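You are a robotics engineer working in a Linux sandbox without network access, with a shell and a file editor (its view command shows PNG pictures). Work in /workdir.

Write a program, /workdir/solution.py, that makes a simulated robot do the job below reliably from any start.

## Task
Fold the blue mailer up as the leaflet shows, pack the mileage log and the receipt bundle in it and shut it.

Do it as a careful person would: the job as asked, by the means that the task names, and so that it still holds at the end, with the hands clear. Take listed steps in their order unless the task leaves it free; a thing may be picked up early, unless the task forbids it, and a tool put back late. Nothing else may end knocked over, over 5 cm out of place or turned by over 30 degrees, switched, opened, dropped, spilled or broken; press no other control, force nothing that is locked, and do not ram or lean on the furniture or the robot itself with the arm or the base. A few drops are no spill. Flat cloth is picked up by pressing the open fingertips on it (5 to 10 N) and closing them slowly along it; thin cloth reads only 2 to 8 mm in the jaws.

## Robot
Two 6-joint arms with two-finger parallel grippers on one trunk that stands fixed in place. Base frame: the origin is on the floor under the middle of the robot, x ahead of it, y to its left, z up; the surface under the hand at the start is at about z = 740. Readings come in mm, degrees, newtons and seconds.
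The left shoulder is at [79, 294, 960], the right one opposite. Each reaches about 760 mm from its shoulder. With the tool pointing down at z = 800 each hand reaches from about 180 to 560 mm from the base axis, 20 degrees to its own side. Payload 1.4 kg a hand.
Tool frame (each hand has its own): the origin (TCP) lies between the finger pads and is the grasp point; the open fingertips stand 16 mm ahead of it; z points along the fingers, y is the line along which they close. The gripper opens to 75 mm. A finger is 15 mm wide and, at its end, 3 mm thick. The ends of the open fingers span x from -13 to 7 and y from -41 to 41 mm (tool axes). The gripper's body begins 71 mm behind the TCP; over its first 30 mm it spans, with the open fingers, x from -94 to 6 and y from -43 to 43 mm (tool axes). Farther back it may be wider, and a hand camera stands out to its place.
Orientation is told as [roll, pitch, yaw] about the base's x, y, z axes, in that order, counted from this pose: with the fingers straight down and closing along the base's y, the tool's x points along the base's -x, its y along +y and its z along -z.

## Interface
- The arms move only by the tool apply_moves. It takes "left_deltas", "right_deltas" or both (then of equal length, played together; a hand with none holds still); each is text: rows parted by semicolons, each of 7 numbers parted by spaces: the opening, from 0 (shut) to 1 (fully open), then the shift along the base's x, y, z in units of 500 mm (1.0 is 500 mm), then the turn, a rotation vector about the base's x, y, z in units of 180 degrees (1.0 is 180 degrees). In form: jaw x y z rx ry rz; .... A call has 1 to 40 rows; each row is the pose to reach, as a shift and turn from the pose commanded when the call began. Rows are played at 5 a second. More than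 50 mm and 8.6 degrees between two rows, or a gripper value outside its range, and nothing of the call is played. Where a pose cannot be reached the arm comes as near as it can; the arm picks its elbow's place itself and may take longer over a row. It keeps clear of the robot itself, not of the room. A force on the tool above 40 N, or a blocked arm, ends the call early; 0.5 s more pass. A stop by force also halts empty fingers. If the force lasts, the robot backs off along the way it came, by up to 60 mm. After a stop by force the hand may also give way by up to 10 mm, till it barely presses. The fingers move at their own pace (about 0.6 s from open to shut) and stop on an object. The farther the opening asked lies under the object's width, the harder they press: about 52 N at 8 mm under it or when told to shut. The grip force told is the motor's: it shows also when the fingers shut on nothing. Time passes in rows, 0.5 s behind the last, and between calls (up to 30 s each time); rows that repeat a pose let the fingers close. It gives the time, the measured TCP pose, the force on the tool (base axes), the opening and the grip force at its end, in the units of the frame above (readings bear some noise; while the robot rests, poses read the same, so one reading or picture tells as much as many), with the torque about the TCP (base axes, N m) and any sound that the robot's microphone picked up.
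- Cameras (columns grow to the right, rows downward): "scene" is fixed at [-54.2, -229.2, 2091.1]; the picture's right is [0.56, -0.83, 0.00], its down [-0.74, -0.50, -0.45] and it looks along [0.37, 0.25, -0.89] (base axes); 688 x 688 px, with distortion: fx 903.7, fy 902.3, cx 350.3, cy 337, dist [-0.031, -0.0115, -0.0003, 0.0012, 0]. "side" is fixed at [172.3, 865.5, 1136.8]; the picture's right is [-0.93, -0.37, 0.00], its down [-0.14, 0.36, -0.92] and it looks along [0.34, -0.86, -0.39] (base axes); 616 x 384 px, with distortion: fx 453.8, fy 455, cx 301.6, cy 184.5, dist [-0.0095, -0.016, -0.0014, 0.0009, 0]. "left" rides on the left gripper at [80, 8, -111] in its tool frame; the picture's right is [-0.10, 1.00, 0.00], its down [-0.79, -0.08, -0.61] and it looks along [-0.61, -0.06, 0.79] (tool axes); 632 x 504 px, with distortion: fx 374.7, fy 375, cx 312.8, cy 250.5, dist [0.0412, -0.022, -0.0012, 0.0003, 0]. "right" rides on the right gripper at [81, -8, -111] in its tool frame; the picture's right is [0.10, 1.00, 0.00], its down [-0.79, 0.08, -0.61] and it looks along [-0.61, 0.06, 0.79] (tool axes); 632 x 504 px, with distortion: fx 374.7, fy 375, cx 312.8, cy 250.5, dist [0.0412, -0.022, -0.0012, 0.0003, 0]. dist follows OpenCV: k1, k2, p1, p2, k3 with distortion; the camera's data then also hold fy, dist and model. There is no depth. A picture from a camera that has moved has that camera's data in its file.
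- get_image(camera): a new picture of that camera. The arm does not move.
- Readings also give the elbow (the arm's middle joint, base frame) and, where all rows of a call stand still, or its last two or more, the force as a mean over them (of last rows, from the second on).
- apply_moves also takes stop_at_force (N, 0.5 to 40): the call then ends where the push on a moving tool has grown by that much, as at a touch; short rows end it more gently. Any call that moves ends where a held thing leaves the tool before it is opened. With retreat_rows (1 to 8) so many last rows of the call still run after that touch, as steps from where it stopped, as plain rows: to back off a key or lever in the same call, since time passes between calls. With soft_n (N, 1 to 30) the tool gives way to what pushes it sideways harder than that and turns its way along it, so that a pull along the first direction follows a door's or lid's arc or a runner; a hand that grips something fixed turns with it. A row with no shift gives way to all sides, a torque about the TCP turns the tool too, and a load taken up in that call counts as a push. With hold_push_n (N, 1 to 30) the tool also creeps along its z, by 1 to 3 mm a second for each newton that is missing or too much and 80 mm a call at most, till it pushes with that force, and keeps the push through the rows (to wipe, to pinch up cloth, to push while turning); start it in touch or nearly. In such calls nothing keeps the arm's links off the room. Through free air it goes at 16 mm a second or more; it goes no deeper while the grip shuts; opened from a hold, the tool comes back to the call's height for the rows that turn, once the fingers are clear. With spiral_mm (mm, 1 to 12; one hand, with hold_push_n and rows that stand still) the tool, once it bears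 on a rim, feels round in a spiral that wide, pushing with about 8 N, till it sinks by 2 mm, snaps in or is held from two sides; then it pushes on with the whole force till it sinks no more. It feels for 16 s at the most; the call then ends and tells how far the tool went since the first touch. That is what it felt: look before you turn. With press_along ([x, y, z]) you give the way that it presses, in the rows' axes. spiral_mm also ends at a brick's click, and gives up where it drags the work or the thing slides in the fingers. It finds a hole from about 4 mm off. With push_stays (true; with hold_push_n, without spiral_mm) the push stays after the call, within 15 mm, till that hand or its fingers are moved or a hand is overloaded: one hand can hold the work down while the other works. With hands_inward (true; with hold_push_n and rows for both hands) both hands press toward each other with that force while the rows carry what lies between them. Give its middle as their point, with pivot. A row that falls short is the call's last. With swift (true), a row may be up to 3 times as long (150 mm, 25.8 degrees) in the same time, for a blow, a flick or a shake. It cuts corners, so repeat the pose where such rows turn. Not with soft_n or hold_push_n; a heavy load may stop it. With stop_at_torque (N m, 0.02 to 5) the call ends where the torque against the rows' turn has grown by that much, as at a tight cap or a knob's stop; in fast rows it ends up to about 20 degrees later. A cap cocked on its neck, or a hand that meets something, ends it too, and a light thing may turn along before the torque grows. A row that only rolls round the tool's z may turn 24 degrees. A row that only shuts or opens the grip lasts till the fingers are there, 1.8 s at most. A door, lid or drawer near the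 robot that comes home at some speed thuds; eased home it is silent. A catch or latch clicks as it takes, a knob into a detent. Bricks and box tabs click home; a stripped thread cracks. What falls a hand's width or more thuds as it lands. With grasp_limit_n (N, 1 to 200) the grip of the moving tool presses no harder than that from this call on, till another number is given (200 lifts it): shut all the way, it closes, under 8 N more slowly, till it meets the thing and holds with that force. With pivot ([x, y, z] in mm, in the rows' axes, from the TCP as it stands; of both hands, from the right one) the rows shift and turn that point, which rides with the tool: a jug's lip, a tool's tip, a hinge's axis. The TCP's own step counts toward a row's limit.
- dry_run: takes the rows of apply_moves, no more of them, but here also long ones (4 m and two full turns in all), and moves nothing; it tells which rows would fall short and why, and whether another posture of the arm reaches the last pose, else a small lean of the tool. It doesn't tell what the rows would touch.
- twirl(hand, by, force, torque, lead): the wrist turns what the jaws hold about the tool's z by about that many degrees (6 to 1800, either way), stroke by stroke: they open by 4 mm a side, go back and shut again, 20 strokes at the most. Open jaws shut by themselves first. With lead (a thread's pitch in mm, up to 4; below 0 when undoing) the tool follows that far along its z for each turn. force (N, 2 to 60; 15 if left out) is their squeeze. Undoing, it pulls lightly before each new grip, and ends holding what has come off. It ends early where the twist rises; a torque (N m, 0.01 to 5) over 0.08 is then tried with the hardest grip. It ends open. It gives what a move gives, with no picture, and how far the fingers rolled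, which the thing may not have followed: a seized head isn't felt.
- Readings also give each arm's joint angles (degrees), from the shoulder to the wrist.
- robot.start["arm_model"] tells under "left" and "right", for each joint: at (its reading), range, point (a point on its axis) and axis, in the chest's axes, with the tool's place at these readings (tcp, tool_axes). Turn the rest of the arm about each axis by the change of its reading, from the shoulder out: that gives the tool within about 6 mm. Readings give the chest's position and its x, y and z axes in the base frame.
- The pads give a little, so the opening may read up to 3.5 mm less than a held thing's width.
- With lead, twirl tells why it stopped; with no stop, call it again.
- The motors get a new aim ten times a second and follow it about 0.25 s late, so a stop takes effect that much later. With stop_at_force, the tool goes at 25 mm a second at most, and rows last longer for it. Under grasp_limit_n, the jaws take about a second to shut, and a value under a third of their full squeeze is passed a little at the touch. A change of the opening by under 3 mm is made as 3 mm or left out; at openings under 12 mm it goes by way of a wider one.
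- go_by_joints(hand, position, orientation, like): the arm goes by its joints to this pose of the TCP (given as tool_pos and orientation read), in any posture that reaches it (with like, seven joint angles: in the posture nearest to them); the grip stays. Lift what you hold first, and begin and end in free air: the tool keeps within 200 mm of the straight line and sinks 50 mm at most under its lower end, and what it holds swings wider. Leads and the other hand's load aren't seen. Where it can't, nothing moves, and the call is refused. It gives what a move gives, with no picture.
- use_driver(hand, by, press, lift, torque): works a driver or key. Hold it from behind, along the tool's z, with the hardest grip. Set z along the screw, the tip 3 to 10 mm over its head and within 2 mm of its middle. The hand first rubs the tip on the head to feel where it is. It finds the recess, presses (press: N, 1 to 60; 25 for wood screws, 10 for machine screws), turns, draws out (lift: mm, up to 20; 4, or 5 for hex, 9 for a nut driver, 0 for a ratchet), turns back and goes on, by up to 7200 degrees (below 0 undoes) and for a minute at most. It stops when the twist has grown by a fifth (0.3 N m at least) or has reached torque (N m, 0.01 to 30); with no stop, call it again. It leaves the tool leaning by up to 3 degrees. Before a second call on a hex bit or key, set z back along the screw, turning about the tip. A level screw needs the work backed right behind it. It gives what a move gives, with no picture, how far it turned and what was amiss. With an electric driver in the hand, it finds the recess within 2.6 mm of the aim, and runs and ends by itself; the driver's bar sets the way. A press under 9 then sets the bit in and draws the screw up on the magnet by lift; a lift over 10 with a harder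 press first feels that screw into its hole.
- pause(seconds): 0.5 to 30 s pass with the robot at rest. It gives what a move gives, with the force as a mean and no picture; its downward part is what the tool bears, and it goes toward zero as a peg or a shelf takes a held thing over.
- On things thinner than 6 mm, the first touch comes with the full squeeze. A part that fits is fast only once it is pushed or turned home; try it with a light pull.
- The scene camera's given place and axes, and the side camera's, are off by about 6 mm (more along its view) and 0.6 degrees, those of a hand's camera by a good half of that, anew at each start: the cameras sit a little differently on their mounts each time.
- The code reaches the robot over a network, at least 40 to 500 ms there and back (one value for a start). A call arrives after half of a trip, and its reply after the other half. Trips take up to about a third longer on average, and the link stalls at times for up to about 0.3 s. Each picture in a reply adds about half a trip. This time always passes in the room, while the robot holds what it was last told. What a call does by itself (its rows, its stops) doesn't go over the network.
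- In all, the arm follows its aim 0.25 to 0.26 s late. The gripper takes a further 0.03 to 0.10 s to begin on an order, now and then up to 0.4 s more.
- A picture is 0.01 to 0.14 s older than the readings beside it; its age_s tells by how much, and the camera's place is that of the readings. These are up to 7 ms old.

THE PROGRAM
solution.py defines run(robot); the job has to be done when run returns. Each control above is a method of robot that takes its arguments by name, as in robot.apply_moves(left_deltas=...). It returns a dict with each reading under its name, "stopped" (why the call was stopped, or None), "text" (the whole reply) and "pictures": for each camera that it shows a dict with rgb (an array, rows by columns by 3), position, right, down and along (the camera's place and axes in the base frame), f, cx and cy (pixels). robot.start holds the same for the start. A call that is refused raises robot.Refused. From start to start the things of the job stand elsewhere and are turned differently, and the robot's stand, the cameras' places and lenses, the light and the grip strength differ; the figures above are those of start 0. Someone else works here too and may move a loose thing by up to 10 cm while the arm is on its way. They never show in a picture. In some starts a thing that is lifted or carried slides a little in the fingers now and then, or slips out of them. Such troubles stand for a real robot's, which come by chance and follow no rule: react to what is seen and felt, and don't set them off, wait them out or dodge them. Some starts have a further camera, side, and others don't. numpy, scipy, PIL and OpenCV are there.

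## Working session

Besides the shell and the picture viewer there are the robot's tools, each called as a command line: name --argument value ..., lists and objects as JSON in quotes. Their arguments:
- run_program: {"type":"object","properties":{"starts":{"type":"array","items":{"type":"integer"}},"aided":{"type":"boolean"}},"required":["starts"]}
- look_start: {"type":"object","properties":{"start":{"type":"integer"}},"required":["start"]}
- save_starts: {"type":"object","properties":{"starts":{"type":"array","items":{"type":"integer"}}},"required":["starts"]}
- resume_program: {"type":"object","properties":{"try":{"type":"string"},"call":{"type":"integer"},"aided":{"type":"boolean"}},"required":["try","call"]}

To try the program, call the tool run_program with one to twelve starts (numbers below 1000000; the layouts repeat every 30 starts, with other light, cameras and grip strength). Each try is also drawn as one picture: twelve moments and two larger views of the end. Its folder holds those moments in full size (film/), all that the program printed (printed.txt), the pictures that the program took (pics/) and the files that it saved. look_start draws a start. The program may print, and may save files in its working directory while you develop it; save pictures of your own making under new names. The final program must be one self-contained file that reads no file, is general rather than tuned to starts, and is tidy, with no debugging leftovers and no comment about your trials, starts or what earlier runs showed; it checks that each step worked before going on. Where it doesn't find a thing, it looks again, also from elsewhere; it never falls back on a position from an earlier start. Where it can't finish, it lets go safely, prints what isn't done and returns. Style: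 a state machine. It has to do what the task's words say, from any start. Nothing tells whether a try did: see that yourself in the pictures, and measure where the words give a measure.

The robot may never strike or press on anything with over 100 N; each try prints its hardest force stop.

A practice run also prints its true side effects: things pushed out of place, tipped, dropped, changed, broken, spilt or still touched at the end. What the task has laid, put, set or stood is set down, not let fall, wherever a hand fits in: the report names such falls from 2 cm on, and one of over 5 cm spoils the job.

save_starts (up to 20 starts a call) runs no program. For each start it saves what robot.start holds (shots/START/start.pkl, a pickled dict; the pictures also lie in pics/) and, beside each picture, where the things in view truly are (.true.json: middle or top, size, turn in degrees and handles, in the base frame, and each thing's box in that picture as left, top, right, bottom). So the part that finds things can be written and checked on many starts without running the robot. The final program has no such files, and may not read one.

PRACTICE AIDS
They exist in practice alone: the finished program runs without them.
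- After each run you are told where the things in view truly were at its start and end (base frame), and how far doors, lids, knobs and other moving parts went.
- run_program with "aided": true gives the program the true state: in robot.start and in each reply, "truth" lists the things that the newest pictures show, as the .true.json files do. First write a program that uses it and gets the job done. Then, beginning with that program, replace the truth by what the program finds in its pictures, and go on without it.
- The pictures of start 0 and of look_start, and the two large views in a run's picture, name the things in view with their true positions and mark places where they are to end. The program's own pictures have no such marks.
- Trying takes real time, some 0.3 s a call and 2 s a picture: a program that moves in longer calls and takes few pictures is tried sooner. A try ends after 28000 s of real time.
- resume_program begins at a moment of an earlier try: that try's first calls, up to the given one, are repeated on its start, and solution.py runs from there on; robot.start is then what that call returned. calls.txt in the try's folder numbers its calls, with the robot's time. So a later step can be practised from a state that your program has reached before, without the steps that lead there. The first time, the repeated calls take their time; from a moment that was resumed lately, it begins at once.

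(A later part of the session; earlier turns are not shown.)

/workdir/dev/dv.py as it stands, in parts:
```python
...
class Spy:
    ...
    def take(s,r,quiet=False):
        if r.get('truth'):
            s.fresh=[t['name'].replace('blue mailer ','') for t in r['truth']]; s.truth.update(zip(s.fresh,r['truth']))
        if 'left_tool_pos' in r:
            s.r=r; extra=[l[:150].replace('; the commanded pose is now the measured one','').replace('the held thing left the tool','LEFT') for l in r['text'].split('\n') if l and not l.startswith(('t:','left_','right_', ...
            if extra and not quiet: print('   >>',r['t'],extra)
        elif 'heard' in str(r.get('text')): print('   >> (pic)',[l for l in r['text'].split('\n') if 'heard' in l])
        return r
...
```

run_program --starts '[10,21,13,27]' --aided true

```text
start 10: the program ran to its end; ended at 897 s after 394 calls; force stops 0; side effects: none; picture: runs/091_start10/film.png
truly, at the start (base frame, mm): blue mailer middle [243.0, 183.0, 741.0], turned -57.0 degrees; mileage log middle [364.0, -192.0, 752.0], turned -113.0 degrees; blue mailer inside top [246.0, 185.0, 743.0], turned -57.0 degrees; receipt bundle middle [274.0, -148.0, 752.0], turned -122.0 degrees; blue mailer lid middle [366.0, 263.0, 741.0], turned to -0.0 degrees (shut 90.0, open 0.0); blue mailer back wall middle [305.0, 223.0, 741.0], turned to -0.0 degrees (shut 90.0, open 0.0); blue mailer tuck flap middle [424.0, 300.0, 741.0], turned to -0.0 degrees (shut 90.0, open 0.0); blue mailer left lid wing middle [316.0, 340.0, 741.0], turned to 0.0 degrees (shut 90.0, open 0.0); blue mailer right lid wing middle [416.0, 186.0, 741.0], turned to 0.0 degrees (shut 90.0, open 0.0); blue mailer left back ear middle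 [249.0, 306.0, 741.0], turned to 0.0 degrees (shut 90.0, open 0.0); blue mailer right back ear middle [358.0, 139.0, 741.0], turned to 0.0 degrees (shut 90.0, open 0.0); blue mailer left outer wall middle [183.0, 276.0, 741.0], turned to -0.0 degrees (shut 90.0, open 0.0); blue mailer right outer wall middle [303.0, 90.0, 741.0], turned to -0.0 degrees (shut 90.0, open 0.0); blue mailer left wall top middle [166.0, 302.0, 741.0], turned to -0.0 degrees (shut 90.0, open 0.0); blue mailer right wall top middle [320.0, 64.0, 741.0], turned to -0.0 degrees (shut 90.0, open 0.0); blue mailer left inner wall middle [150.0, 327.0, 741.0], turned to -0.0 degrees (shut 90.0, open 0.0)
truly, at the end (base frame, mm): blue mailer left wall top middle [311.0, 214.0, 796.0], turned to 93.3 degrees (shut 90.0, open 0.0); blue mailer left outer wall middle [310.0, 217.0, 769.0], turned to 89.5 degrees (shut 90.0, open 0.0); blue mailer left inner wall middle [311.0, 210.0, 769.0], turned to 86.0 degrees (shut 90.0, open 0.0); records tray middle [319.0, -170.0, 745.0], turned -117.0 degrees; blue mailer lid middle [318.0, 134.0, 794.0], turned to 91.5 degrees (shut 90.0, open 0.0); blue mailer front wall middle [271.0, 130.0, 769.0], turned to 89.1 degrees (shut 90.0, open 0.0); blue mailer tuck flap middle [274.0, 130.0, 768.0], turned to 88.0 degrees (shut 90.0, open 0.0); blue mailer back wall middle [364.0, 138.0, 769.0], turned to 91.4 degrees (shut 90.0, open 0.0); blue mailer right lid wing middle [326.0, 64.0, 775.0], turned to 94.1 degrees (shut 90.0, open 0.0); blue mailer right wall top middle [325.0, 54.0, 796.0], turned to 93.2 degrees (shut 90.0, open 0.0); blue mailer right inner wall middle [325.0, 58.0, 769.0], turned to 86.1 degrees (shut 90.0, open 0.0); blue mailer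 right outer wall middle [326.0, 51.0, 769.0], turned to 89.5 degrees (shut 90.0, open 0.0); mailer leaflet middle [643.0, 203.0, 873.0], turned -93.0 degrees
truly, parts that move: blue mailer lid turns from 90 (shut) to 0 (open) degrees: -0 at the start, -2.7 to 91.5 on the way, 91.5 at the end; blue mailer back wall turns from 90 (shut) to 0 (open) degrees: -0 at the start, -0.6 to 153.8 on the way, 91.4 at the end; blue mailer tuck flap turns from 90 (shut) to 0 (open) degrees: -0 at the start, -0 to 131.1 on the way, 88 at the end; blue mailer left lid wing turns from 90 (shut) to 0 (open) degrees: 0 at the start, 0 to 162.2 on the way, 95.9 at the end; blue mailer right lid wing turns from 90 (shut) to 0 (open) degrees: 0 at the start, 0 to 159 on the way, 94.1 at the end; blue mailer left back ear turns from 90 (shut) to 0 (open) degrees: 0 at the start, -54.7 to 152 on the way, 89.4 at the end; blue mailer right back ear turns from 90 (shut) to 0 (open) degrees: 0 at the start, -54.6 to 149.6 on the way, 89.4 at the end; blue mailer left outer wall turns from 90 (shut) to 0 (open) degrees: -0 at the start, -3.1 to 90.5 on the way, 89.5 at the end

start 21: the program ran to its end; ended at 721 s after 338 calls; force stops 1, the hardest at 42 N; side effects: none; picture: runs/091_start21/film.png
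truly, at the start (base frame, mm): blue mailer middle [259.0, 240.0, 741.0], turned -75.0 degrees; mileage log middle [419.0, -141.0, 752.0], turned 174.0 degrees; blue mailer inside top [262.0, 241.0, 743.0], turned -75.0 degrees; receipt bundle middle [437.0, -43.0, 752.0], turned 165.0 degrees; blue mailer back wall middle [330.0, 259.0, 741.0], turned to -0.0 degrees (shut 90.0, open 0.0); blue mailer left back ear middle [303.0, 355.0, 741.0], turned to 0.0 degrees (shut 90.0, open 0.0); blue mailer left outer wall middle [230.0, 347.0, 741.0], turned to -0.0 degrees (shut 90.0, open 0.0); blue mailer front wall middle [187.0, 221.0, 741.0], turned to 0.0 degrees (shut 90.0, open 0.0); blue mailer left wall top middle [222.0, 377.0, 741.0], turned to -0.0 degrees (shut 90.0, open 0.0); blue mailer left front ear middle [163.0, 318.0, 741.0], turned to -0.0 degrees (shut 90.0, open 0.0); blue mailer lid middle [400.0, 278.0, 741.0], turned to -0.0 degrees (shut 90.0, open 0.0); blue mailer left lid wing middle [376.0, 366.0, 741.0], turned to 0.0 degrees (shut 90.0, open 0.0); blue mailer left inner wall middle [214.0, 406.0, 741.0], turned to -0.0 degrees (shut 90.0, open 0.0); blue mailer right back ear middle [354.0, 162.0, 741.0], turned to 0.0 degrees (shut 90.0, open 0.0); blue mailer right outer wall middle [287.0, 132.0, 741.0], turned to -0.0 degrees (shut 90.0, open 0.0); blue mailer right front ear middle [214.0, 124.0, 741.0], turned to -0.0 degrees (shut 90.0, open 0.0)
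truly, at the end (base frame, mm): blue mailer middle [385.0, 159.0, 745.0], turned -90.0 degrees; mileage log middle [420.0, -143.0, 752.0], turned 173.0 degrees; blue mailer inside top [389.0, 159.0, 747.0], turned -90.0 degrees; receipt bundle middle [443.0, -56.0, 752.0], turned 171.0 degrees; blue mailer left inner wall middle [386.0, 285.0, 809.0], turned to 24.7 degrees (shut 90.0, open 0.0); blue mailer left wall top middle [386.0, 286.0, 779.0], turned to 31.9 degrees (shut 90.0, open 0.0); blue mailer left front ear middle [346.0, 247.0, 772.0], turned to 68.6 degrees (shut 90.0, open 0.0); blue mailer left lid wing middle [449.0, 254.0, 839.0], turned to 7.1 degrees (shut 90.0, open 0.0); blue mailer left outer wall middle [386.0, 264.0, 759.0], turned to 41.0 degrees (shut 90.0, open 0.0); blue mailer left back ear middle [418.0, 241.0, 771.0], turned to 86.1 degrees (shut 90.0, open 0.0); blue mailer tuck flap middle [464.0, 166.0, 911.0], turned to -0.0 degrees (shut 90.0, open 0.0); blue mailer front wall middle [328.0, 160.0, 770.0], turned to 67.1 degrees (shut 90.0, open 0.0); blue mailer lid middle [451.0, 163.0, 843.0], turned to -0.2 degrees (shut 90.0, open 0.0); blue mailer back wall middle [437.0, 160.0, 773.0], turned to 79.0 degrees (shut 90.0, open 0.0); blue mailer right lid wing middle [451.0, 71.0, 848.0], turned to -0.0 degrees (shut 90.0, open 0.0); blue mailer right front ear middle [328.0, 60.0, 774.0], turned to 0.2 degrees (shut 90.0, open 0.0)
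truly, parts that move: blue mailer back wall turns from 90 (shut) to 0 (open) degrees: -0 at the start, -0.5 to 157.8 on the way, 79 at the end; blue mailer left back ear turns from 90 (shut) to 0 (open) degrees: 0 at the start, -67.8 to 147.9 on the way, 86.1 at the end; blue mailer left outer wall turns from 90 (shut) to 0 (open) degrees: -0 at the start, -3.2 to 91.4 on the way, 41 at the end; blue mailer front wall turns from 90 (shut) to 0 (open) degrees: 0 at the start, 0 to 116.5 on the way, 67.1 at the end; blue mailer left wall top turns from 90 (shut) to 0 (open) degrees: -0 at the start, -3.9 to 68.1 on the way, 31.9 at the end; blue mailer left front ear turns from 90 (shut) to 0 (open) degrees: -0 at the start, -1.2 to 116.7 on the way, 68.6 at the end; blue mailer lid turns from 90 (shut) to 0 (open) degrees: -0 at the start, -1.1 to 4.3 on the way, -0.2 at the end; blue mailer left lid wing turns from 90 (shut) to 0 (open) degrees: 0 at the start, 0 to 7.1 on the way, 7.1 at the end

start 13: the program ran to its end; ended at 900 s after 452 calls; force stops 0; side effects: none; picture: runs/091_start13/film.png
truly, at the start (base frame, mm): blue mailer middle [295.0, 96.0, 741.0], turned -113.0 degrees; mileage log middle [427.0, -276.0, 752.0], turned 10.0 degrees; blue mailer inside top [298.0, 94.0, 743.0], turned -113.0 degrees; receipt bundle middle [438.0, -375.0, 752.0], turned 1.0 degrees; blue mailer right outer wall middle [251.0, -6.0, 741.0], turned to -0.0 degrees (shut 90.0, open 0.0); blue mailer right wall top middle [239.0, -35.0, 741.0], turned to -0.0 degrees (shut 90.0, open 0.0); blue mailer right back ear middle [322.0, -25.0, 741.0], turned to 0.0 degrees (shut 90.0, open 0.0); blue mailer right front ear middle [189.0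, 33.0, 741.0], turned to -0.0 degrees (shut 90.0, open 0.0); blue mailer back wall middle [363.0, 66.0, 741.0], turned to -0.0 degrees (shut 90.0, open 0.0); blue mailer front wall middle [227.0, 125.0, 741.0], turned to 0.0 degrees (shut 90.0, open 0.0); blue mailer right inner wall middle [227.0, -62.0, 741.0], turned to -0.0 degrees (shut 90.0, open 0.0); blue mailer right lid wing middle [393.0, -46.0, 741.0], turned to 0.0 degrees (shut 90.0, open 0.0); blue mailer lid middle [429.0, 38.0, 741.0], turned to -0.0 degrees (shut 90.0, open 0.0); blue mailer left outer wall middle [339.0, 198.0, 741.0], turned to -0.0 degrees (shut 90.0, open 0.0); blue mailer left back ear middle [401.0, 159.0, 741.0], turned to 0.0 degrees (shut 90.0, open 0.0); blue mailer left front ear middle [268.0, 216.0, 741.0], turned to -0.0 degrees (shut 90.0, open 0.0)
truly, at the end (base frame, mm): blue mailer middle [335.0, 214.0, 741.0], turned -50.0 degrees; blue mailer left lid wing middle [289.0, 267.0, 813.0], turned to 93.5 degrees (shut 90.0, open 0.0); blue mailer left wall top middle [283.0, 275.0, 796.0], turned to 92.7 degrees (shut 90.0, open 0.0); blue mailer left outer wall middle [281.0, 277.0, 769.0], turned to 89.5 degrees (shut 90.0, open 0.0); blue mailer left inner wall middle [285.0, 272.0, 769.0], turned to 86.6 degrees (shut 90.0, open 0.0); blue mailer lid middle [345.0, 222.0, 827.0], turned to 46.3 degrees (shut 90.0, open 0.0); blue mailer tuck flap middle [305.0, 188.0, 844.0], turned to 78.2 degrees (shut 90.0, open 0.0); blue mailer back wall middle [370.0, 244.0, 769.0], turned to 90.5 degrees (shut 90.0, open 0.0); records tray middle [432.0, -326.0, 745.0], turned 6.0 degrees; blue mailer front wall middle [300.0, 183.0, 769.0], turned to 90.1 degrees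 (shut 90.0, open 0.0); blue mailer right lid wing middle [381.0, 160.0, 813.0], turned to 92.9 degrees (shut 90.0, open 0.0); blue mailer right wall top middle [387.0, 153.0, 796.0], turned to 94.7 degrees (shut 90.0, open 0.0); blue mailer right inner wall middle [385.0, 156.0, 769.0], turned to 84.5 degrees (shut 90.0, open 0.0); blue mailer right outer wall middle [389.0, 150.0, 769.0], turned to 89.5 degrees (shut 90.0, open 0.0)
truly, parts that move: blue mailer right outer wall turns from 90 (shut) to 0 (open) degrees: -0 at the start, -3 to 90.4 on the way, 89.5 at the end; blue mailer right wall top turns from 90 (shut) to 0 (open) degrees: -0 at the start, -0 to 99.2 on the way, 94.7 at the end; blue mailer right back ear turns from 90 (shut) to 0 (open) degrees: 0 at the start, -48.2 to 153.7 on the way, 89.4 at the end; blue mailer right front ear turns from 90 (shut) to 0 (open) degrees: -0 at the start, -0 to 156.8 on the way, 89.4 at the end; blue mailer back wall turns from 90 (shut) to 0 (open) degrees: -0 at the start, -0.4 to 151.9 on the way, 90.5 at the end; blue mailer front wall turns from 90 (shut) to 0 (open) degrees: 0 at the start, 0 to 116.2 on the way, 90.1 at the end; blue mailer right inner wall turns from 90 (shut) to 0 (open) degrees: -0 at the start, -0.2 to 106.4 on the way, 84.5 at the end; blue mailer right lid wing turns from 90 (shut) to 0 (open) degrees: 0 at the start, 0 to 157.5 on the way, 92.9 at the end

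start 27: the program ran to its end; ended at 749 s after 346 calls; force stops 0; side effects: none; picture: runs/091_start27/film.png
truly, at the start (base frame, mm): blue mailer middle [377.0, 93.0, 741.0], turned -98.0 degrees; mileage log middle [536.0, -284.0, 752.0], turned -127.0 degrees; blue mailer inside top [381.0, 93.0, 743.0], turned -98.0 degrees; receipt bundle middle [461.0, -219.0, 752.0], turned -136.0 degrees; blue mailer front wall middle [304.0, 103.0, 741.0], turned to 0.0 degrees (shut 90.0, open 0.0); blue mailer right front ear middle [292.0, 4.0, 741.0], turned to -0.0 degrees (shut 90.0, open 0.0); blue mailer right outer wall middle [362.0, -17.0, 741.0], turned to -0.0 degrees (shut 90.0, open 0.0); blue mailer left front ear middle [319.0, 202.0, 741.0], turned to -0.0 degrees (shut 90.0, open 0.0); blue mailer back wall middle [451.0, 83.0, 741.0], turned to -0.0 degrees (shut 90.0, open 0.0); blue mailer left outer wall middle [392.0, 203.0, 741.0], turned to -0.0 degrees (shut 90.0, open 0.0); blue mailer right wall top middle [358.0, -47.0, 741.0], turned to -0.0 degrees (shut 90.0, open 0.0); blue mailer right back ear middle [436.0, -15.0, 741.0], turned to 0.0 degrees (shut 90.0, open 0.0); blue mailer left wall top middle [396.0, 234.0, 741.0], turned to -0.0 degrees (shut 90.0, open 0.0); blue mailer right inner wall middle [354.0, -77.0, 741.0], turned to -0.0 degrees (shut 90.0, open 0.0); blue mailer left back ear middle [462.0, 183.0, 741.0], turned to 0.0 degrees (shut 90.0, open 0.0); blue mailer left inner wall middle [400.0, 264.0, 741.0], turned to -0.0 degrees (shut 90.0, open 0.0)
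truly, at the end (base frame, mm): blue mailer middle [338.0, 126.0, 741.0], turned -88.0 degrees; mileage log middle [348.0, 116.0, 751.0], turned -90.0 degrees; blue mailer inside top [342.0, 126.0, 743.0], turned -88.0 degrees; receipt bundle middle [344.0, 129.0, 767.0], turned -88.0 degrees; blue mailer left wall top middle [335.0, 206.0, 796.0], turned to 91.4 degrees (shut 90.0, open 0.0); blue mailer left outer wall middle [335.0, 209.0, 769.0], turned to 89.5 degrees (shut 90.0, open 0.0); blue mailer left front ear middle [308.0, 205.0, 768.0], turned to 89.4 degrees (shut 90.0, open 0.0); blue mailer left inner wall middle [335.0, 202.0, 770.0], turned to 87.9 degrees (shut 90.0, open 0.0); blue mailer left lid wing middle [337.0, 198.0, 775.0], turned to 89.6 degrees (shut 90.0, open 0.0); blue mailer left back ear middle [361.0, 207.0, 767.0], turned to 89.4 degrees (shut 90.0, open 0.0); blue mailer lid middle [338.0, 126.0, 794.0], turned to 91.4 degrees (shut 90.0, open 0.0); blue mailer front wall middle [291.0, 125.0, 769.0], turned to 89.1 degrees (shut 90.0, open 0.0); blue mailer tuck flap middle [294.0, 125.0, 768.0], turned to 88.1 degrees (shut 90.0, open 0.0); records tray middle [499.0, -251.0, 745.0], turned -131.0 degrees; blue mailer back wall middle [383.0, 127.0, 769.0], turned to 91.4 degrees (shut 90.0, open 0.0); blue mailer right wall top middle [340.0, 46.0, 796.0], turned to 94.3 degrees (shut 90.0, open 0.0)
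truly, parts that move: blue mailer front wall turns from 90 (shut) to 0 (open) degrees: 0 at the start, -2.4 to 117.8 on the way, 89.1 at the end; blue mailer right front ear turns from 90 (shut) to 0 (open) degrees: -0 at the start, -0 to 157.9 on the way, 89.4 at the end; blue mailer right outer wall turns from 90 (shut) to 0 (open) degrees: -0 at the start, -1.5 to 90.4 on the way, 89.5 at the end; blue mailer left front ear turns from 90 (shut) to 0 (open) degrees: -0 at the start, -0 to 157.3 on the way, 89.4 at the end; blue mailer back wall turns from 90 (shut) to 0 (open) degrees: -0 at the start, -0.5 to 155.1 on the way, 91.4 at the end; blue mailer left outer wall turns from 90 (shut) to 0 (open) degrees: -0 at the start, -3.5 to 90.5 on the way, 89.5 at the end; blue mailer right wall top turns from 90 (shut) to 0 (open) degrees: -0 at the start, -0 to 99.2 on the way, 94.3 at the end; blue mailer right back ear turns from 90 (shut) to 0 (open) degrees: 0 at the start, -61.4 to 150.1 on the way, 89.4 at the end
```

```bash
cd /workdir; export S='s/\.0([],])/\1/g'; W=230 ./lg | grep -v '^  look\|^  File\|^    '
```

```text
/workdir/runs/091_start10
   >> 123.5 ['stopped in row 2 (left hand): LEFT']
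   >> 124.8 ['stopped in row 2 (left hand): LEFT']
[bw] t=151 box [419, 39, 972] 25 tilt 44 bw=84 lbe=-28 rbe=-28
[fw] t=191 box [439, 19, 1007] 32 tilt 43 fw=60 bw=80 l=-1 lbe=-28 rbe=-28
[lears] t=252 box [349, 172, 741] 0 tilt 0 fw=89 bw=74 lfe=93 lbe=89 rbe=-24
[lraise] t=284 box [361, 163, 741] -1 tilt 0 fw=88 bw=75 lfe=93 low=41 lwt=1 liw=1 rbe=-24
[rbw] t=294 box [361, 163, 741] -1 tilt 0 fw=88 bw=90 lfe=93 lwt=1 liw=1 rbe=-24
   >> 323.6 ['stopped in row 3 (left hand): LEFT']
   >> 329.1 ['heard: click']
[llock] t=339 box [363, 162, 742] -1 tilt 0 fw=88 bw=90 lfe=89 lbe=89 low=90 lwt=95 liw=84
[rears] t=414 box [359, 253, 742] -22 tilt 0 fw=90 bw=90 lfe=89 lbe=89 low=90 lwt=95 liw=86 rfe=92 rbe=88
[rraise] t=444 box [352, 154, 742] 1 tilt 0 fw=90 bw=90 lfe=90 lbe=90 low=90 lwt=93 liw=87 rfe=92 riw=1
   >> 494.4 ['stopped in row 2 (right hand): LEFT']
   >> 511.3 ['stopped in row 3 (right hand): LEFT']
   >> 517.3 ['heard: click']
[rlock] t=529 box [352, 154, 741] 1 tilt 0 fw=90 lfe=89 lbe=89 low=90 lwt=95 liw=86 rfe=89 rbe=89 row=90 rwt=93 riw=86
[log] t=583 box [336, 124, 741] 0 tilt 0 fw=89 bw=89 l=-1 lfe=89 lbe=89 low=90 lwt=93 liw=86 rwt=93
[bundle] t=614 box [336, 124, 741] 0 tilt 0 fw=89 bw=89 l=-1 lfe=89 lbe=89 low=90 lwt=93 liw=86 rwt=93
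[rwing] t=660 box [334, 124, 742] 0 tilt 0 bw=90 l=-1 lfe=89 lbe=89 low=90 lwt=93 liw=86 rbe=89 rlw=94 rwt=93
[tuck] t=688 box [334, 124, 741] 0 tilt 0 fw=90 bw=90 l=-1 tf=62 lfe=89 lbe=89 low=90 lwt=93 liw=86 rlw=94 rwt=93
[lwing] t=748 box [335, 123, 741] -1 tilt 0 fw=90 bw=90 lbe=89 llw=96 low=90 lwt=93 rfe=89 rbe=89 rlw=94 row=90 rwt=93 riw=86
!! shut work work>work call 360 snap 85
[TROUBLE] t=829 box [329, 131, 741] -1 tilt 0 fw=89 bw=91 l=92 tf=88 low=90 lwt=93 liw=86 rlw=94 row=90 rwt=93 riw=86
Trouble in trying to shut the lid: the check fails
[shut] t=896 box [318, 134, 741] 5 tilt 0 fw=89 bw=91 l=92 tf=88 low=90 lwt=93 liw=86 rlw=94 row=90 rwt=93 riw=86
The mailer is folded, packed and shut.
search_bw=21 pre_bw=38 pre_fw=64 pre_lears=85 pre_lraise=99 pre_rbw=112 pre_llock=117 pre_rears=148 pre_rraise=162 pre_rlock=177 pre_log=220 pre_bundle=236 pre_rwing=261 pre_tuck=279 pre_lwing=306 pre_shut=331 trouble364=364 pre_shut_366=366 
/workdir/runs/091_start13
[bw] t=145 box [432, 41, 971] 25 tilt 44 bw=83 lbe=-26 rbe=-26
[fw] t=184 box [447, 21, 1011] 34 tilt 43 fw=60 bw=79 l=-1 lbe=-26 rbe=-26
[lears] t=240 box [367, 175, 741] 1 tilt 0 fw=89 bw=73 lfe=92 lbe=90 rbe=-24
[lraise] t=267 box [371, 162, 741] 0 tilt 0 fw=90 bw=74 lfe=92 low=41 lwt=1 liw=1 rbe=-24
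[rbw] t=278 box [371, 162, 741] 0 tilt 0 fw=90 bw=90 l=1 lwt=1 liw=1 rbe=-24
   >> 300.2 ['stopped in row 2 (left hand): LEFT']
   >> 302.0 ['stopped in row 1 (left hand): LEFT']
   >> 308.9 ['stopped in row 11 (left hand): LEFT']
   >> 316.8 ['heard: click']
[llock] t=326 box [373, 162, 742] 0 tilt 0 fw=89 bw=89 l=1 lfe=89 lbe=89 low=90 lwt=95 liw=85
[rears] t=400 box [371, 255, 742] -21 tilt 0 fw=90 bw=90 lfe=89 lbe=89 low=90 lwt=94 liw=86 rfe=92 rbe=90
[rraise] t=428 box [372, 158, 741] 1 tilt 0 fw=90 bw=90 lfe=90 lbe=90 low=90 lwt=93 liw=88 rfe=88 riw=1
   >> 468.2 ['stopped in row 3 (right hand): LEFT']
   >> 474.4 ['heard: click']
[rlock] t=486 box [371, 159, 742] 1 tilt 0 fw=90 lfe=90 lbe=90 low=90 lwt=94 liw=86 rfe=89 rbe=89 row=90 rwt=95 riw=84
[log] t=536 box [351, 122, 742] 0 tilt 0 fw=89 bw=89 l=-2 lfe=89 lbe=89 low=90 lwt=93 liw=86 rwt=95
   >> 545.9 ['stopped in row 6 (right hand): LEFT']
!! bundle work work>work>pack>pick>move call 231 snap 53
[TROUBLE] t=546 box [351, 122, 742] 0 tilt 0 fw=89 bw=89 l=-2 low=90 lwt=93 liw=86 row=90 rwt=95
Trouble in trying to pack the receipt bundle: the load slipped out of the fingers
[bundle] t=582 box [351, 122, 742] 0 tilt 0 fw=89 bw=89 l=-2 lfe=89 lbe=89 low=90 lwt=93 liw=86 rwt=95
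[rwing] t=625 box [348, 122, 742] 0 tilt 0 bw=90 lfe=89 low=90 lwt=93 liw=86 rbe=89 rlw=93 row=90 rwt=95
[tuck] t=650 box [347, 121, 741] 0 tilt 0 fw=90 bw=90 tf=45 lfe=89 low=90 lwt=93 liw=86 rbe=89 rlw=93 rwt=95
[lwing] t=708 box [347, 121, 741] -1 tilt 0 fw=90 bw=90 lbe=89 llw=94 low=90 lwt=93 liw=86 rfe=89 rlw=93 row=90 rwt=95 riw=84
!! shut work work>work>shut_lid>enter_tuck>move>order_for call 353 snap 89
[TROUBLE] t=751 box [327, 134, 741] 4 tilt 0 fw=90 bw=91 l=58 tf=128 lfe=89 llw=94 low=90 lwt=93 liw=86 rlw=93 row=90 rwt=95 riw=84
Trouble in trying to shut the lid: the left hand cannot reach [292. 163. 822.]
   >> 798.3 ["left hand out of reach, approached as far as the arm can: row 1 (row 1: the arm would meet the robot's body; short by 3.0 mm and 2.0 degrees)"]
!! shut work work>work>shut_lid>enter_tuck>move call 385 snap 104
[TROUBLE] t=798 box [305, 140, 741] 12 tilt 0 fw=90 bw=91 l=78 tf=78 lfe=89 llw=94 low=90 lwt=93 liw=86 rlw=94 row=90 rwt=95 riw=84
Trouble in trying to shut the lid: a move was cut short: out of reach
!! shut work work>work>shut_lid>enter_tuck>move>order_for call 411 snap 116
[TROUBLE] t=840 box [286, 143, 741] 20 tilt 0 fw=90 bw=91 l=69 tf=78 llw=94 low=90 lwt=93 liw=86 rlw=93 row=90 rwt=95 riw=84
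Trouble in trying to shut the lid: the left hand cannot reach [271. 174. 824.]
!! shut work work>work>shut_lid>enter_tuck>look>look call 422 snap 121
[TROUBLE] t=862 box [278, 143, 741] 23 tilt 0 fw=90 bw=91 l=46 tf=78 llw=94 low=90 lwt=93 liw=86 rfe=89 rlw=93 row=90 rwt=95 riw=84
Trouble in trying to shut the lid: the right camera does not show the mailer where it should be
!! shut take_hold take_hold>hold_nothing>look>look call 446 snap 129
[TROUBLE] t=897 box [335, 214, 741] 40 tilt 0 fw=90 bw=90 l=46 tf=78 llw=94 low=90 lwt=93 liw=87 rlw=93 row=90 rwt=95 riw=84
Trouble in trying to shut the lid: the scene camera does not show the mailer where it should be
Not done: shut the lid
search_bw=21 pre_bw=38 pre_fw=61 pre_lears=82 pre_lraise=96 pre_rbw=109 pre_llock=114 pre_rears=148 pre_rraise=162 pre_rlock=177 pre_log=209 pre_bundle=225 trouble235=235 pre_bundle_239=239 pre_rwing=264 pre_tuck=282 pre_lwing=308 pre_shut=333 trouble357=357 pre_shut_362=362 trouble389=389 pre_shut_395=395 trouble415=415 pre_shut_420=420 trouble426=426 search_shut=431 trouble450=450 
/workdir/runs/091_start21
   >> 115.7 ['stopped in row 4 (left hand): LEFT']
[bw] t=141 box [433, 41, 968] 26 tilt 43 bw=87 lbe=-37 rbe=-37
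   >> 163.9 ['the right forearm leant on something, up to 9 N']
[fw] t=180 box [450, 19, 1013] 33 tilt 43 fw=60 bw=83 l=-1 lfe=-1 lbe=-37 rbe=-37
[lears] t=237 box [367, 162, 749] -3 tilt 9 fw=99 bw=75 l=-1 lfe=8 lbe=86 low=1 rfe=-4 rbe=-37 row=4 rwt=1 riw=1
[lraise] t=263 box [372, 162, 747] 0 tilt 4 fw=91 bw=76 lfe=82 lbe=86 rfe=-2 rbe=-37 row=4 rwt=4 riw=4
[rbw] t=274 box [372, 161, 747] 0 tilt 4 fw=92 bw=93 lfe=85 liw=1 rfe=-2 rbe=-37 row=4 rwt=4 riw=3
   >> 307.9 ['stops so far: 1, the hardest at 42 N', 'stopped in row 6 (left hand): the force on the tool passed its limit at 42 N (the readings are from after the stop); the commanded pose is now the mea']
!! llock work work>work>lock_wall>seat_tab>move call 124 snap 32
[TROUBLE] t=308 box [390, 145, 747] -4 tilt 4 fw=90 bw=79 lfe=89 lbe=88 llw=7 low=86 lwt=58 liw=40 rfe=-2 rbe=-37 row=3 riw=4
Trouble in trying to lock the left side: a move was cut short: stopped in row 6 (left hand): the force on the tool passed its limit at 42 N (the readings are from after the stop); the commanded pose is now the measured one
   >> 310.1 ['stops so far: 1, the hardest at 42 N']
   >> 312.1 ['stops so far: 1, the hardest at 42 N']
   >> 314.0 ['stops so far: 1, the hardest at 42 N']
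   >> 316.9 ['stops so far: 1, the hardest at 42 N']
   >> 317.7 ['stops so far: 1, the hardest at 42 N']
   >> 320.8 ['stops so far: 1, the hardest at 42 N']
   >> 329.4 ['stops so far: 1, the hardest at 42 N']
   >> 330.7 ['stops so far: 1, the hardest at 42 N']
   >> 336.3 ['stops so far: 1, the hardest at 42 N']
   >> 338.0 ['stops so far: 1, the hardest at 42 N']
   >> 339.3 ['stops so far: 1, the hardest at 42 N']
   >> 340.6 ['stops so far: 1, the hardest at 42 N']
   >> 343.4 ['stops so far: 1, the hardest at 42 N']
   >> 344.7 ['stops so far: 1, the hardest at 42 N']
   >> 346.2 ['stops so far: 1, the hardest at 42 N']
   >> 349.0 ['stops so far: 1, the hardest at 42 N']
   >> 350.3 ['stops so far: 1, the hardest at 42 N']
   >> 351.7 ['stops so far: 1, the hardest at 42 N']
   >> 354.6 ['stops so far: 1, the hardest at 42 N']
   >> 356.3 ['stops so far: 1, the hardest at 42 N']
   >> 357.6 ['stops so far: 1, the hardest at 42 N']
   >> 360.4 ['stops so far: 1, the hardest at 42 N']
   >> 361.7 ['stops so far: 1, the hardest at 42 N']
   >> 363.1 ['stops so far: 1, the hardest at 42 N']
   >> 366.0 ['stops so far: 1, the hardest at 42 N']
   >> 367.3 ['stops so far: 1, the hardest at 42 N']
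   >> 368.7 ['stops so far: 1, the hardest at 42 N']
   >> 371.6 ['stops so far: 1, the hardest at 42 N']
   >> 372.8 ['stops so far: 1, the hardest at 42 N']
   >> 374.3 ['stops so far: 1, the hardest at 42 N']
   >> 377.1 ['stops so far: 1, the hardest at 42 N']
   >> 378.4 ['stops so far: 1, the hardest at 42 N']
   >> 379.6 ['stops so far: 1, the hardest at 42 N']
   >> 382.4 ['stops so far: 1, the hardest at 42 N']
   >> 383.7 ['stops so far: 1, the hardest at 42 N']
   >> 385.1 ['stops so far: 1, the hardest at 42 N']
   >> 388.0 ['stops so far: 1, the hardest at 42 N']
   >> 389.2 ['stops so far: 1, the hardest at 42 N']
   >> 390.7 ['stops so far: 1, the hardest at 42 N']
   >> 394.1 ['stops so far: 1, the hardest at 42 N']
   >> 395.3 ['stops so far: 1, the hardest at 42 N']
   >> 396.6 ['stops so far: 1, the hardest at 42 N']
   >> 399.4 ['stops so far: 1, the hardest at 42 N']
   >> 400.9 ['stops so far: 1, the hardest at 42 N']
   >> 404.3 ['stops so far: 1, the hardest at 42 N']
   >> 406.6 ['stops so far: 1, the hardest at 42 N']
   >> 408.0 ['stops so far: 1, the hardest at 42 N']
!! llock work work>work call 175 snap 36
[TROUBLE] t=408 box [395, 143, 745] -4 tilt 3 fw=87 bw=79 lfe=80 lbe=86 llw=7 low=37 lwt=33 liw=26 rbe=-37 row=3 riw=5
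Trouble in trying to lock the left side: the check fails
   >> 410.0 ['stops so far: 1, the hardest at 42 N']
   >> 411.7 ['stops so far: 1, the hardest at 42 N']
   >> 413.5 ['stops so far: 1, the hardest at 42 N']
   >> 416.2 ['stops so far: 1, the hardest at 42 N']
   >> 419.3 ['stops so far: 1, the hardest at 42 N']
   >> 427.9 ['stops so far: 1, the hardest at 42 N']
   >> 429.2 ['stops so far: 1, the hardest at 42 N']
   >> 434.8 ['stops so far: 1, the hardest at 42 N']
   >> 436.5 ['stops so far: 1, the hardest at 42 N']
   >> 437.7 ['stops so far: 1, the hardest at 42 N']
   >> 439.2 ['stops so far: 1, the hardest at 42 N']
   >> 442.0 ['stops so far: 1, the hardest at 42 N']
   >> 443.3 ['stops so far: 1, the hardest at 42 N']
   >> 444.7 ['stops so far: 1, the hardest at 42 N']
   >> 447.6 ['stops so far: 1, the hardest at 42 N']
   >> 448.8 ['stops so far: 1, the hardest at 42 N']
   >> 450.3 ['stops so far: 1, the hardest at 42 N']
   >> 453.1 ['stops so far: 1, the hardest at 42 N']
   >> 454.5 ['stops so far: 1, the hardest at 42 N']
   >> 455.8 ['stops so far: 1, the hardest at 42 N']
   >> 458.8 ['stops so far: 1, the hardest at 42 N']
   >> 460.0 ['stops so far: 1, the hardest at 42 N']
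   >> 461.3 ['stops so far: 1, the hardest at 42 N']
   >> 464.1 ['stops so far: 1, the hardest at 42 N']
   >> 465.4 ['stops so far: 1, the hardest at 42 N']
   >> 466.8 ['stops so far: 1, the hardest at 42 N']
   >> 469.7 ['stops so far: 1, the hardest at 42 N']
   >> 470.9 ['stops so far: 1, the hardest at 42 N']
   >> 472.2 ['stops so far: 1, the hardest at 42 N']
   >> 475.0 ['stops so far: 1, the hardest at 42 N']
   >> 476.3 ['stops so far: 1, the hardest at 42 N']
   >> 477.8 ['stops so far: 1, the hardest at 42 N']
   >> 480.6 ['stops so far: 1, the hardest at 42 N']
   >> 481.9 ['stops so far: 1, the hardest at 42 N']
   >> 483.3 ['stops so far: 1, the hardest at 42 N']
   >> 486.1 ['stops so far: 1, the hardest at 42 N']
   >> 487.4 ['stops so far: 1, the hardest at 42 N']
   >> 488.7 ['stops so far: 1, the hardest at 42 N']
   >> 491.5 ['stops so far: 1, the hardest at 42 N']
   >> 492.8 ['stops so far: 1, the hardest at 42 N']
   >> 494.2 ['stops so far: 1, the hardest at 42 N']
   >> 497.1 ['stops so far: 1, the hardest at 42 N']
   >> 498.7 ['stops so far: 1, the hardest at 42 N']
   >> 502.2 ['stops so far: 1, the hardest at 42 N']
   >> 504.4 ['stops so far: 1, the hardest at 42 N']
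   >> 505.9 ['stops so far: 1, the hardest at 42 N']
!! llock work work>work call 225 snap 40
[TROUBLE] t=506 box [396, 142, 746] -5 tilt 3 fw=87 bw=79 lfe=80 lbe=86 llw=7 low=37 lwt=32 liw=25 rbe=-37 row=3 riw=4
Trouble in trying to lock the left side: the check fails
   >> 507.9 ['stops so far: 1, the hardest at 42 N']
   >> 509.5 ['stops so far: 1, the hardest at 42 N']
   >> 511.3 ['stops so far: 1, the hardest at 42 N']
   >> 514.0 ['stops so far: 1, the hardest at 42 N']
   >> 517.1 ['stops so far: 1, the hardest at 42 N']
   >> 525.7 ['stops so far: 1, the hardest at 42 N']
   >> 527.0 ['stops so far: 1, the hardest at 42 N']
   >> 532.6 ['stops so far: 1, the hardest at 42 N']
   >> 534.3 ['stops so far: 1, the hardest at 42 N']
   >> 535.6 ['stops so far: 1, the hardest at 42 N']
   >> 537.0 ['stops so far: 1, the hardest at 42 N']
   >> 539.9 ['stops so far: 1, the hardest at 42 N']
   >> 541.1 ['stops so far: 1, the hardest at 42 N']
   >> 542.4 ['stops so far: 1, the hardest at 42 N']
   >> 545.2 ['stops so far: 1, the hardest at 42 N']
   >> 546.5 ['stops so far: 1, the hardest at 42 N']
   >> 547.9 ['stops so far: 1, the hardest at 42 N']
   >> 550.8 ['stops so far: 1, the hardest at 42 N']
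   >> 552.1 ['stops so far: 1, the hardest at 42 N']
   >> 553.4 ['stops so far: 1, the hardest at 42 N']
   >> 556.2 ['stops so far: 1, the hardest at 42 N']
   >> 557.5 ['stops so far: 1, the hardest at 42 N']
   >> 559.1 ['stops so far: 1, the hardest at 42 N']
   >> 562.0 ['stops so far: 1, the hardest at 42 N']
   >> 563.3 ['stops so far: 1, the hardest at 42 N']
   >> 564.7 ['stops so far: 1, the hardest at 42 N']
   >> 567.6 ['stops so far: 1, the hardest at 42 N']
   >> 568.8 ['stops so far: 1, the hardest at 42 N']
   >> 570.1 ['stops so far: 1, the hardest at 42 N']
   >> 573.0 ['stops so far: 1, the hardest at 42 N']
   >> 574.2 ['stops so far: 1, the hardest at 42 N']
   >> 575.7 ['stops so far: 1, the hardest at 42 N']
   >> 578.5 ['stops so far: 1, the hardest at 42 N']
   >> 579.8 ['stops so far: 1, the hardest at 42 N']
   >> 581.2 ['stops so far: 1, the hardest at 42 N']
   >> 584.1 ['stops so far: 1, the hardest at 42 N']
   >> 585.3 ['stops so far: 1, the hardest at 42 N']
   >> 586.8 ['stops so far: 1, the hardest at 42 N']
   >> 589.6 ['stops so far: 1, the hardest at 42 N']
   >> 590.9 ['stops so far: 1, the hardest at 42 N']
   >> 592.3 ['stops so far: 1, the hardest at 42 N']
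   >> 595.2 ['stops so far: 1, the hardest at 42 N']
   >> 596.8 ['stops so far: 1, the hardest at 42 N']
   >> 600.3 ['stops so far: 1, the hardest at 42 N']
   >> 602.6 ['stops so far: 1, the hardest at 42 N']
   >> 604.0 ['stops so far: 1, the hardest at 42 N']
!! llock work work>work call 275 snap 44
[TROUBLE] t=604 box [396, 143, 746] -5 tilt 3 fw=87 bw=79 lfe=80 lbe=86 llw=7 low=37 lwt=32 liw=25 rbe=-37 row=3 riw=3
Trouble in trying to lock the left side: the check fails
   >> 606.0 ['stops so far: 1, the hardest at 42 N']
   >> 607.7 ['stops so far: 1, the hardest at 42 N']
   >> 609.5 ['stops so far: 1, the hardest at 42 N']
   >> 612.2 ['stops so far: 1, the hardest at 42 N']
   >> 615.3 ['stops so far: 1, the hardest at 42 N']
   >> 623.9 ['stops so far: 1, the hardest at 42 N']
   >> 625.2 ['stops so far: 1, the hardest at 42 N']
   >> 630.8 ['stops so far: 1, the hardest at 42 N']
   >> 632.5 ['stops so far: 1, the hardest at 42 N']
   >> 633.8 ['stops so far: 1, the hardest at 42 N']
   >> 635.2 ['stops so far: 1, the hardest at 42 N']
   >> 638.1 ['stops so far: 1, the hardest at 42 N']
   >> 639.3 ['stops so far: 1, the hardest at 42 N']
   >> 640.6 ['stops so far: 1, the hardest at 42 N']
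   >> 643.4 ['stops so far: 1, the hardest at 42 N']
   >> 644.7 ['stops so far: 1, the hardest at 42 N']
   >> 646.0 ['stops so far: 1, the hardest at 42 N']
   >> 648.9 ['stops so far: 1, the hardest at 42 N']
   >> 650.1 ['stops so far: 1, the hardest at 42 N']
   >> 651.5 ['stops so far: 1, the hardest at 42 N']
   >> 654.4 ['stops so far: 1, the hardest at 42 N']
   >> 655.7 ['stops so far: 1, the hardest at 42 N']
   >> 657.1 ['stops so far: 1, the hardest at 42 N']
   >> 660.0 ['stops so far: 1, the hardest at 42 N']
   >> 661.2 ['stops so far: 1, the hardest at 42 N']
   >> 662.7 ['stops so far: 1, the hardest at 42 N']
   >> 665.5 ['stops so far: 1, the hardest at 42 N']
   >> 666.8 ['stops so far: 1, the hardest at 42 N']
   >> 668.0 ['stops so far: 1, the hardest at 42 N']
   >> 670.9 ['stops so far: 1, the hardest at 42 N']
   >> 672.1 ['stops so far: 1, the hardest at 42 N']
   >> 673.8 ['stops so far: 1, the hardest at 42 N']
   >> 676.6 ['stops so far: 1, the hardest at 42 N']
   >> 677.9 ['stops so far: 1, the hardest at 42 N']
   >> 679.4 ['stops so far: 1, the hardest at 42 N']
   >> 682.2 ['stops so far: 1, the hardest at 42 N']
   >> 683.5 ['stops so far: 1, the hardest at 42 N']
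   >> 684.9 ['stops so far: 1, the hardest at 42 N']
   >> 687.8 ['stops so far: 1, the hardest at 42 N']
   >> 689.0 ['stops so far: 1, the hardest at 42 N']
   >> 690.3 ['stops so far: 1, the hardest at 42 N']
   >> 693.1 ['stops so far: 1, the hardest at 42 N']
   >> 694.6 ['stops so far: 1, the hardest at 42 N']
   >> 698.0 ['stops so far: 1, the hardest at 42 N']
   >> 700.3 ['stops so far: 1, the hardest at 42 N']
   >> 701.8 ['stops so far: 1, the hardest at 42 N']
!! llock work work>work call 325 snap 48
[TROUBLE] t=702 box [396, 143, 746] -5 tilt 3 fw=87 bw=79 lfe=80 lbe=86 llw=7 low=37 lwt=32 liw=25 rbe=-37 row=3 riw=3
Trouble in trying to lock the left side: the check fails
   >> 703.8 ['stops so far: 1, the hardest at 42 N']
   >> 705.4 ['stops so far: 1, the hardest at 42 N']
   >> 707.3 ['stops so far: 1, the hardest at 42 N']
   >> 710.0 ['stops so far: 1, the hardest at 42 N']
   >> 711.2 ['stops so far: 1, the hardest at 42 N']
   >> 712.9 ['stops so far: 1, the hardest at 42 N']
   >> 714.7 ['stops so far: 1, the hardest at 42 N']
   >> 719.6 ['stops so far: 1, the hardest at 42 N']
   >> 720.5 ['stops so far: 1, the hardest at 42 N']
Not done: lock the left side, turn in the right ears, raise the right side, lock the right side, pack the mileage log, pack the receipt bundle, fold the right wing, fold the tuck flap, fold the left wing, shut the lid
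search_bw=21 pre_bw=37 pre_fw=63 pre_lears=84 pre_lraise=98 pre_rbw=111 pre_llock=116 trouble128=128 pre_llock_133=133 trouble179=179 pre_llock_183=183 trouble229=229 pre_llock_233=233 trouble279=279 pre_llock_283=283 trouble329=329 
/workdir/runs/091_start27
[bw] t=140 box [429, 37, 973] 25 tilt 43 fw=-1 bw=83 lbe=-36 rbe=-35
[fw] t=178 box [447, 17, 1012] 33 tilt 43 fw=60 bw=79 lbe=-36 rbe=-35
[lears] t=234 box [365, 171, 741] -1 tilt 0 fw=88 bw=78 lfe=92 lbe=93 rbe=-35
[lraise] t=259 box [373, 157, 741] -1 tilt 0 fw=89 bw=78 lfe=92 low=39 lwt=1 liw=1 rbe=-34
[rbw] t=269 box [373, 157, 741] -1 tilt 0 fw=89 bw=90 lfe=92 liw=1 rbe=-34
   >> 289.9 ['stopped in row 2 (left hand): LEFT']
   >> 295.4 ['stopped in row 2 (left hand): LEFT']
   >> 305.1 ['heard: click']
[llock] t=314 box [374, 157, 742] -1 tilt 0 fw=89 bw=90 lfe=89 lbe=89 low=90 lwt=95 liw=84
[rears] t=386 box [374, 250, 741] -21 tilt 0 fw=90 bw=90 l=1 lfe=90 lbe=90 low=90 lwt=93 liw=87 rfe=93 rbe=88
[rraise] t=420 box [372, 151, 742] 0 tilt 0 fw=89 bw=90 lfe=90 lbe=90 low=90 lwt=92 liw=89 rfe=92 riw=1
   >> 450.6 ['stopped in row 2 (right hand): LEFT']
   >> 452.3 ['stopped in row 2 (right hand): LEFT']
   >> 459.7 ['heard: click']
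[rlock] t=471 box [371, 151, 742] 0 tilt 0 fw=90 lfe=90 lbe=90 low=90 lwt=92 liw=88 rfe=89 rbe=89 row=90 rwt=95 riw=85
[log] t=518 box [351, 120, 741] -1 tilt 0 fw=89 bw=89 l=-2 lfe=89 lbe=89 low=90 lwt=91 liw=88 rwt=94
[bundle] t=548 box [351, 120, 741] -1 tilt 0 fw=89 bw=89 l=-2 lfe=89 lbe=89 low=90 lwt=91 liw=88 rwt=94
[rwing] t=591 box [350, 120, 741] -2 tilt 0 bw=90 lfe=89 lbe=89 low=90 lwt=91 liw=88 rbe=89 rlw=89 rwt=94
[tuck] t=616 box [352, 119, 741] -1 tilt 0 fw=90 bw=90 l=-1 tf=45 lfe=89 lbe=89 low=90 lwt=91 liw=88 rlw=89 rwt=94
[lwing] t=672 box [350, 119, 741] -1 tilt 0 fw=90 bw=90 lbe=89 llw=90 low=90 lwt=91 rfe=89 rbe=89 rlw=89 row=90 rwt=94 riw=85
[shut] t=749 box [338, 126, 741] 2 tilt 0 fw=89 bw=91 l=91 tf=88 lfe=89 lbe=89 llw=90 low=90 lwt=91 liw=88 rwt=94
The mailer is folded, packed and shut.
search_bw=21 pre_bw=38 pre_fw=61 pre_lears=82 pre_lraise=96 pre_rbw=109 pre_llock=114 pre_rears=147 pre_rraise=161 pre_rlock=176 pre_log=205 pre_bundle=221 pre_rwing=246 pre_tuck=264 pre_lwing=291 pre_shut=316 
```

```bash
cd /workdir; sed -i "s/'left joints','right joints'))/'left joints','right joints','stops so far'))/" dev/dv.py; sed -i "s/grep -v '^CP' \$d\/log.txt |/grep -v '^CP\\\\|stops so far: [0-9]*, the hardest at [0-9]* N.\\\\]' \$d\/log.txt |/" lg; cat lg; export S='s/\.0([],])/\1/g'; W=260 ./lg 091 | sed -n '/091_start21/,/TROUBLE/p'
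```

```text
#!/bin/bash
n=$(ls -d /workdir/runs/* | tail -1 | sed 's/.*runs\///; s/_.*//'); n=${1:-$n}
for d in /workdir/runs/${n}_*; do echo $d; grep -v '^CP\|stops so far: [0-9]*, the hardest at [0-9]* N.\]' $d/log.txt | sed -E "${S:-s/^$//}" | cut -c1-${W:-210}; grep '^CP' $d/log.txt | awk '{printf "%s=%s ",$2,$4}'; echo; done
/workdir/runs/091_start21
  look 9 scene 174/175 at [253.3 235.3 741.5] 15 tilt 0  | TRUE box [259, 240, 741] 15 tilt 0  
  look 10 left 92/92 at [254.9 235.5 741.5] 15 tilt 0  | TRUE box [259, 240, 741] 15 tilt 0  
  look 11 left 34/36 at [346.2 117.5 948. ] 55 tilt 5  | TRUE box [352, 125, 945] 55 tilt 5  
  look 12 scene 0/0 at [ 395.3   24.6 1151.3] 86 tilt 63  | TRUE box [395, 25, 1152] 91 tilt 62  
  look 13 left 38/43 at [ 393.2   17.2 1153. ] 87 tilt 62  | TRUE box [395, 25, 1152] 91 tilt 62  
   >> 115.7 ['stopped in row 4 (left hand): LEFT']
  look 14 scene 285/288 at [430.2  38.7 967. ] 44 tilt 43 bw=88 lbe=-36 rbe=-28 | TRUE box [433, 41, 967] 26 tilt 43 bw=87 lbe=-37 rbe=-37 | ERR rbe+9
[bw] t=141 box [433, 41, 968] 26 tilt 43 bw=87 lbe=-37 rbe=-37
  look 16 scene 310/313 at [425.3  35.9 965.2] 44 tilt 44 bw=88 lbe=-37 rbe=-37 | TRUE box [428, 38, 967] 25 tilt 44 bw=87 lbe=-37 rbe=-37 
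  look 17 left 124/126 at [425.7  34.6 965.9] 44 tilt 44 bw=87 lbe=-36 rbe=-36 | TRUE box [428, 38, 967] 25 tilt 44 bw=87 lbe=-37 rbe=-37 
   >> 163.9 ['the right forearm leant on something, up to 9 N']
  look 18 scene 234/258 at [ 447.5   15.5 1011.6] 17 tilt 43 fw=60 bw=82 lbe=-36 rbe=-36 | TRUE box [450, 19, 1013] 33 tilt 43 fw=60 bw=83 l=-1 lfe=-1 lbe=-37 rbe=-37 
[fw] t=180 box [450, 19, 1013] 33 tilt 43 fw=60 bw=83 l=-1 lfe=-1 lbe=-37 rbe=-37
  look 20 scene 172/205 at [357.6 166.8 741.5] -0 tilt 0 fw=89 bw=88 lbe=-36 rbe=-39 | TRUE box [359, 169, 747] 0 tilt 6 fw=95 bw=83 l=-1 lfe=-1 lbe=-37 low=2 rfe=-4 rbe=-37 row=4 rwt=2 riw=2 
  look 21 left 64/81 at [357.8 166.7 741.5] -0 tilt 0 fw=89 bw=86 lbe=-40 rbe=-40 | TRUE box [358, 169, 747] 0 tilt 6 fw=96 bw=83 lbe=-37 low=2 rfe=-4 rbe=-37 row=4 rwt=2 riw=2 
  look 22 left 107/148 at [355.7 169.2 741.5] -1 tilt 0 fw=89 bw=79 lbe=88 rbe=-40 | TRUE box [358, 169, 748] 0 tilt 7 fw=97 bw=74 l=-1 lfe=-1 lbe=86 low=2 rfe=-2 row=3 rwt=2 | ERR fw-8
  look 23 left 92/170 at [344.5 168.3 741.5] -0 tilt 0 fw=89 bw=78 lbe=84 rbe=-40 | TRUE box [358, 169, 748] 0 tilt 7 fw=97 bw=74 lfe=-1 lbe=86 low=2 rfe=-2 rbe=-37 row=3 rwt=2 riw=2 | ERR fw-8
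  look 24 left 56/87 at [353.2 155.5 741.5] -2 tilt 0 fw=89 bw=80 lfe=92 lbe=83 rbe=-40 | TRUE box [367, 162, 749] -3 tilt 9 fw=99 bw=75 lfe=8 lbe=86 rfe=-4 rbe=-37 row=4 rwt=1 | ERR fw-9 lfe+84
[lears] t=237 box [367, 162, 749] -3 tilt 9 fw=99 bw=75 l=-1 lfe=8 lbe=86 low=1 rfe=-4 rbe=-37 row=4 rwt=1 riw=1
  look 26 scene 255/274 at [364.2  62.3 850.6] 10 tilt 19 fw=50 bw=77 lfe=92 lbe=83 rbe=-40 | TRUE box [367, 68, 853] 12 tilt 20 fw=51 bw=75 l=-1 lfe=8 lbe=86 low=1 rbe=-37 rwt=1 riw=1 | ERR lfe+84
  look 27 left 118/125 at [364.4  62.6 846.9] 11 tilt 19 fw=47 bw=77 lfe=92 lbe=86 rbe=-35 | TRUE box [367, 68, 853] 12 tilt 20 fw=51 bw=75 lfe=8 low=1 rbe=-37 rwt=1 riw=1 | ERR lfe+84
  look 28 left 127/174 at [366.  159.4 741.5] 2 tilt 0 fw=89 bw=76 lfe=92 lbe=86 low=22 rbe=-39 | TRUE box [372, 162, 747] 0 tilt 4 fw=91 bw=76 lfe=82 lbe=86 rfe=-2 rbe=-37 row=4 rwt=5 riw=4 | ERR lfe+10
[lraise] t=263 box [372, 162, 747] 0 tilt 4 fw=91 bw=76 lfe=82 lbe=86 rfe=-2 rbe=-37 row=4 rwt=4 riw=4
  look 30 left 173/210 at [366.8 160.4 741.5] 2 tilt 0 fw=88 bw=95 lfe=77 lbe=84 low=22 rbe=-39 | TRUE box [372, 161, 747] 0 tilt 4 fw=92 bw=93 lfe=85 liw=1 rfe=-2 rbe=-37 row=4 rwt=4 riw=3 | ERR lfe-7
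[rbw] t=274 box [372, 161, 747] 0 tilt 4 fw=92 bw=93 lfe=85 liw=1 rfe=-2 rbe=-37 row=4 rwt=4 riw=3
   >> 307.9 ['stops so far: 1, the hardest at 42 N', 'stopped in row 6 (left hand): the force on the tool passed its limit at 42 N (the readings are from after the stop); the commanded pose is now the mea']
!! llock work work>work>lock_wall>seat_tab>move call 124 snap 32
[TROUBLE] t=308 box [390, 145, 747] -4 tilt 4 fw=90 bw=79 lfe=89 lbe=88 llw=7 low=86 lwt=58 liw=40 rfe=-2 rbe=-37 row=3 riw=4
```

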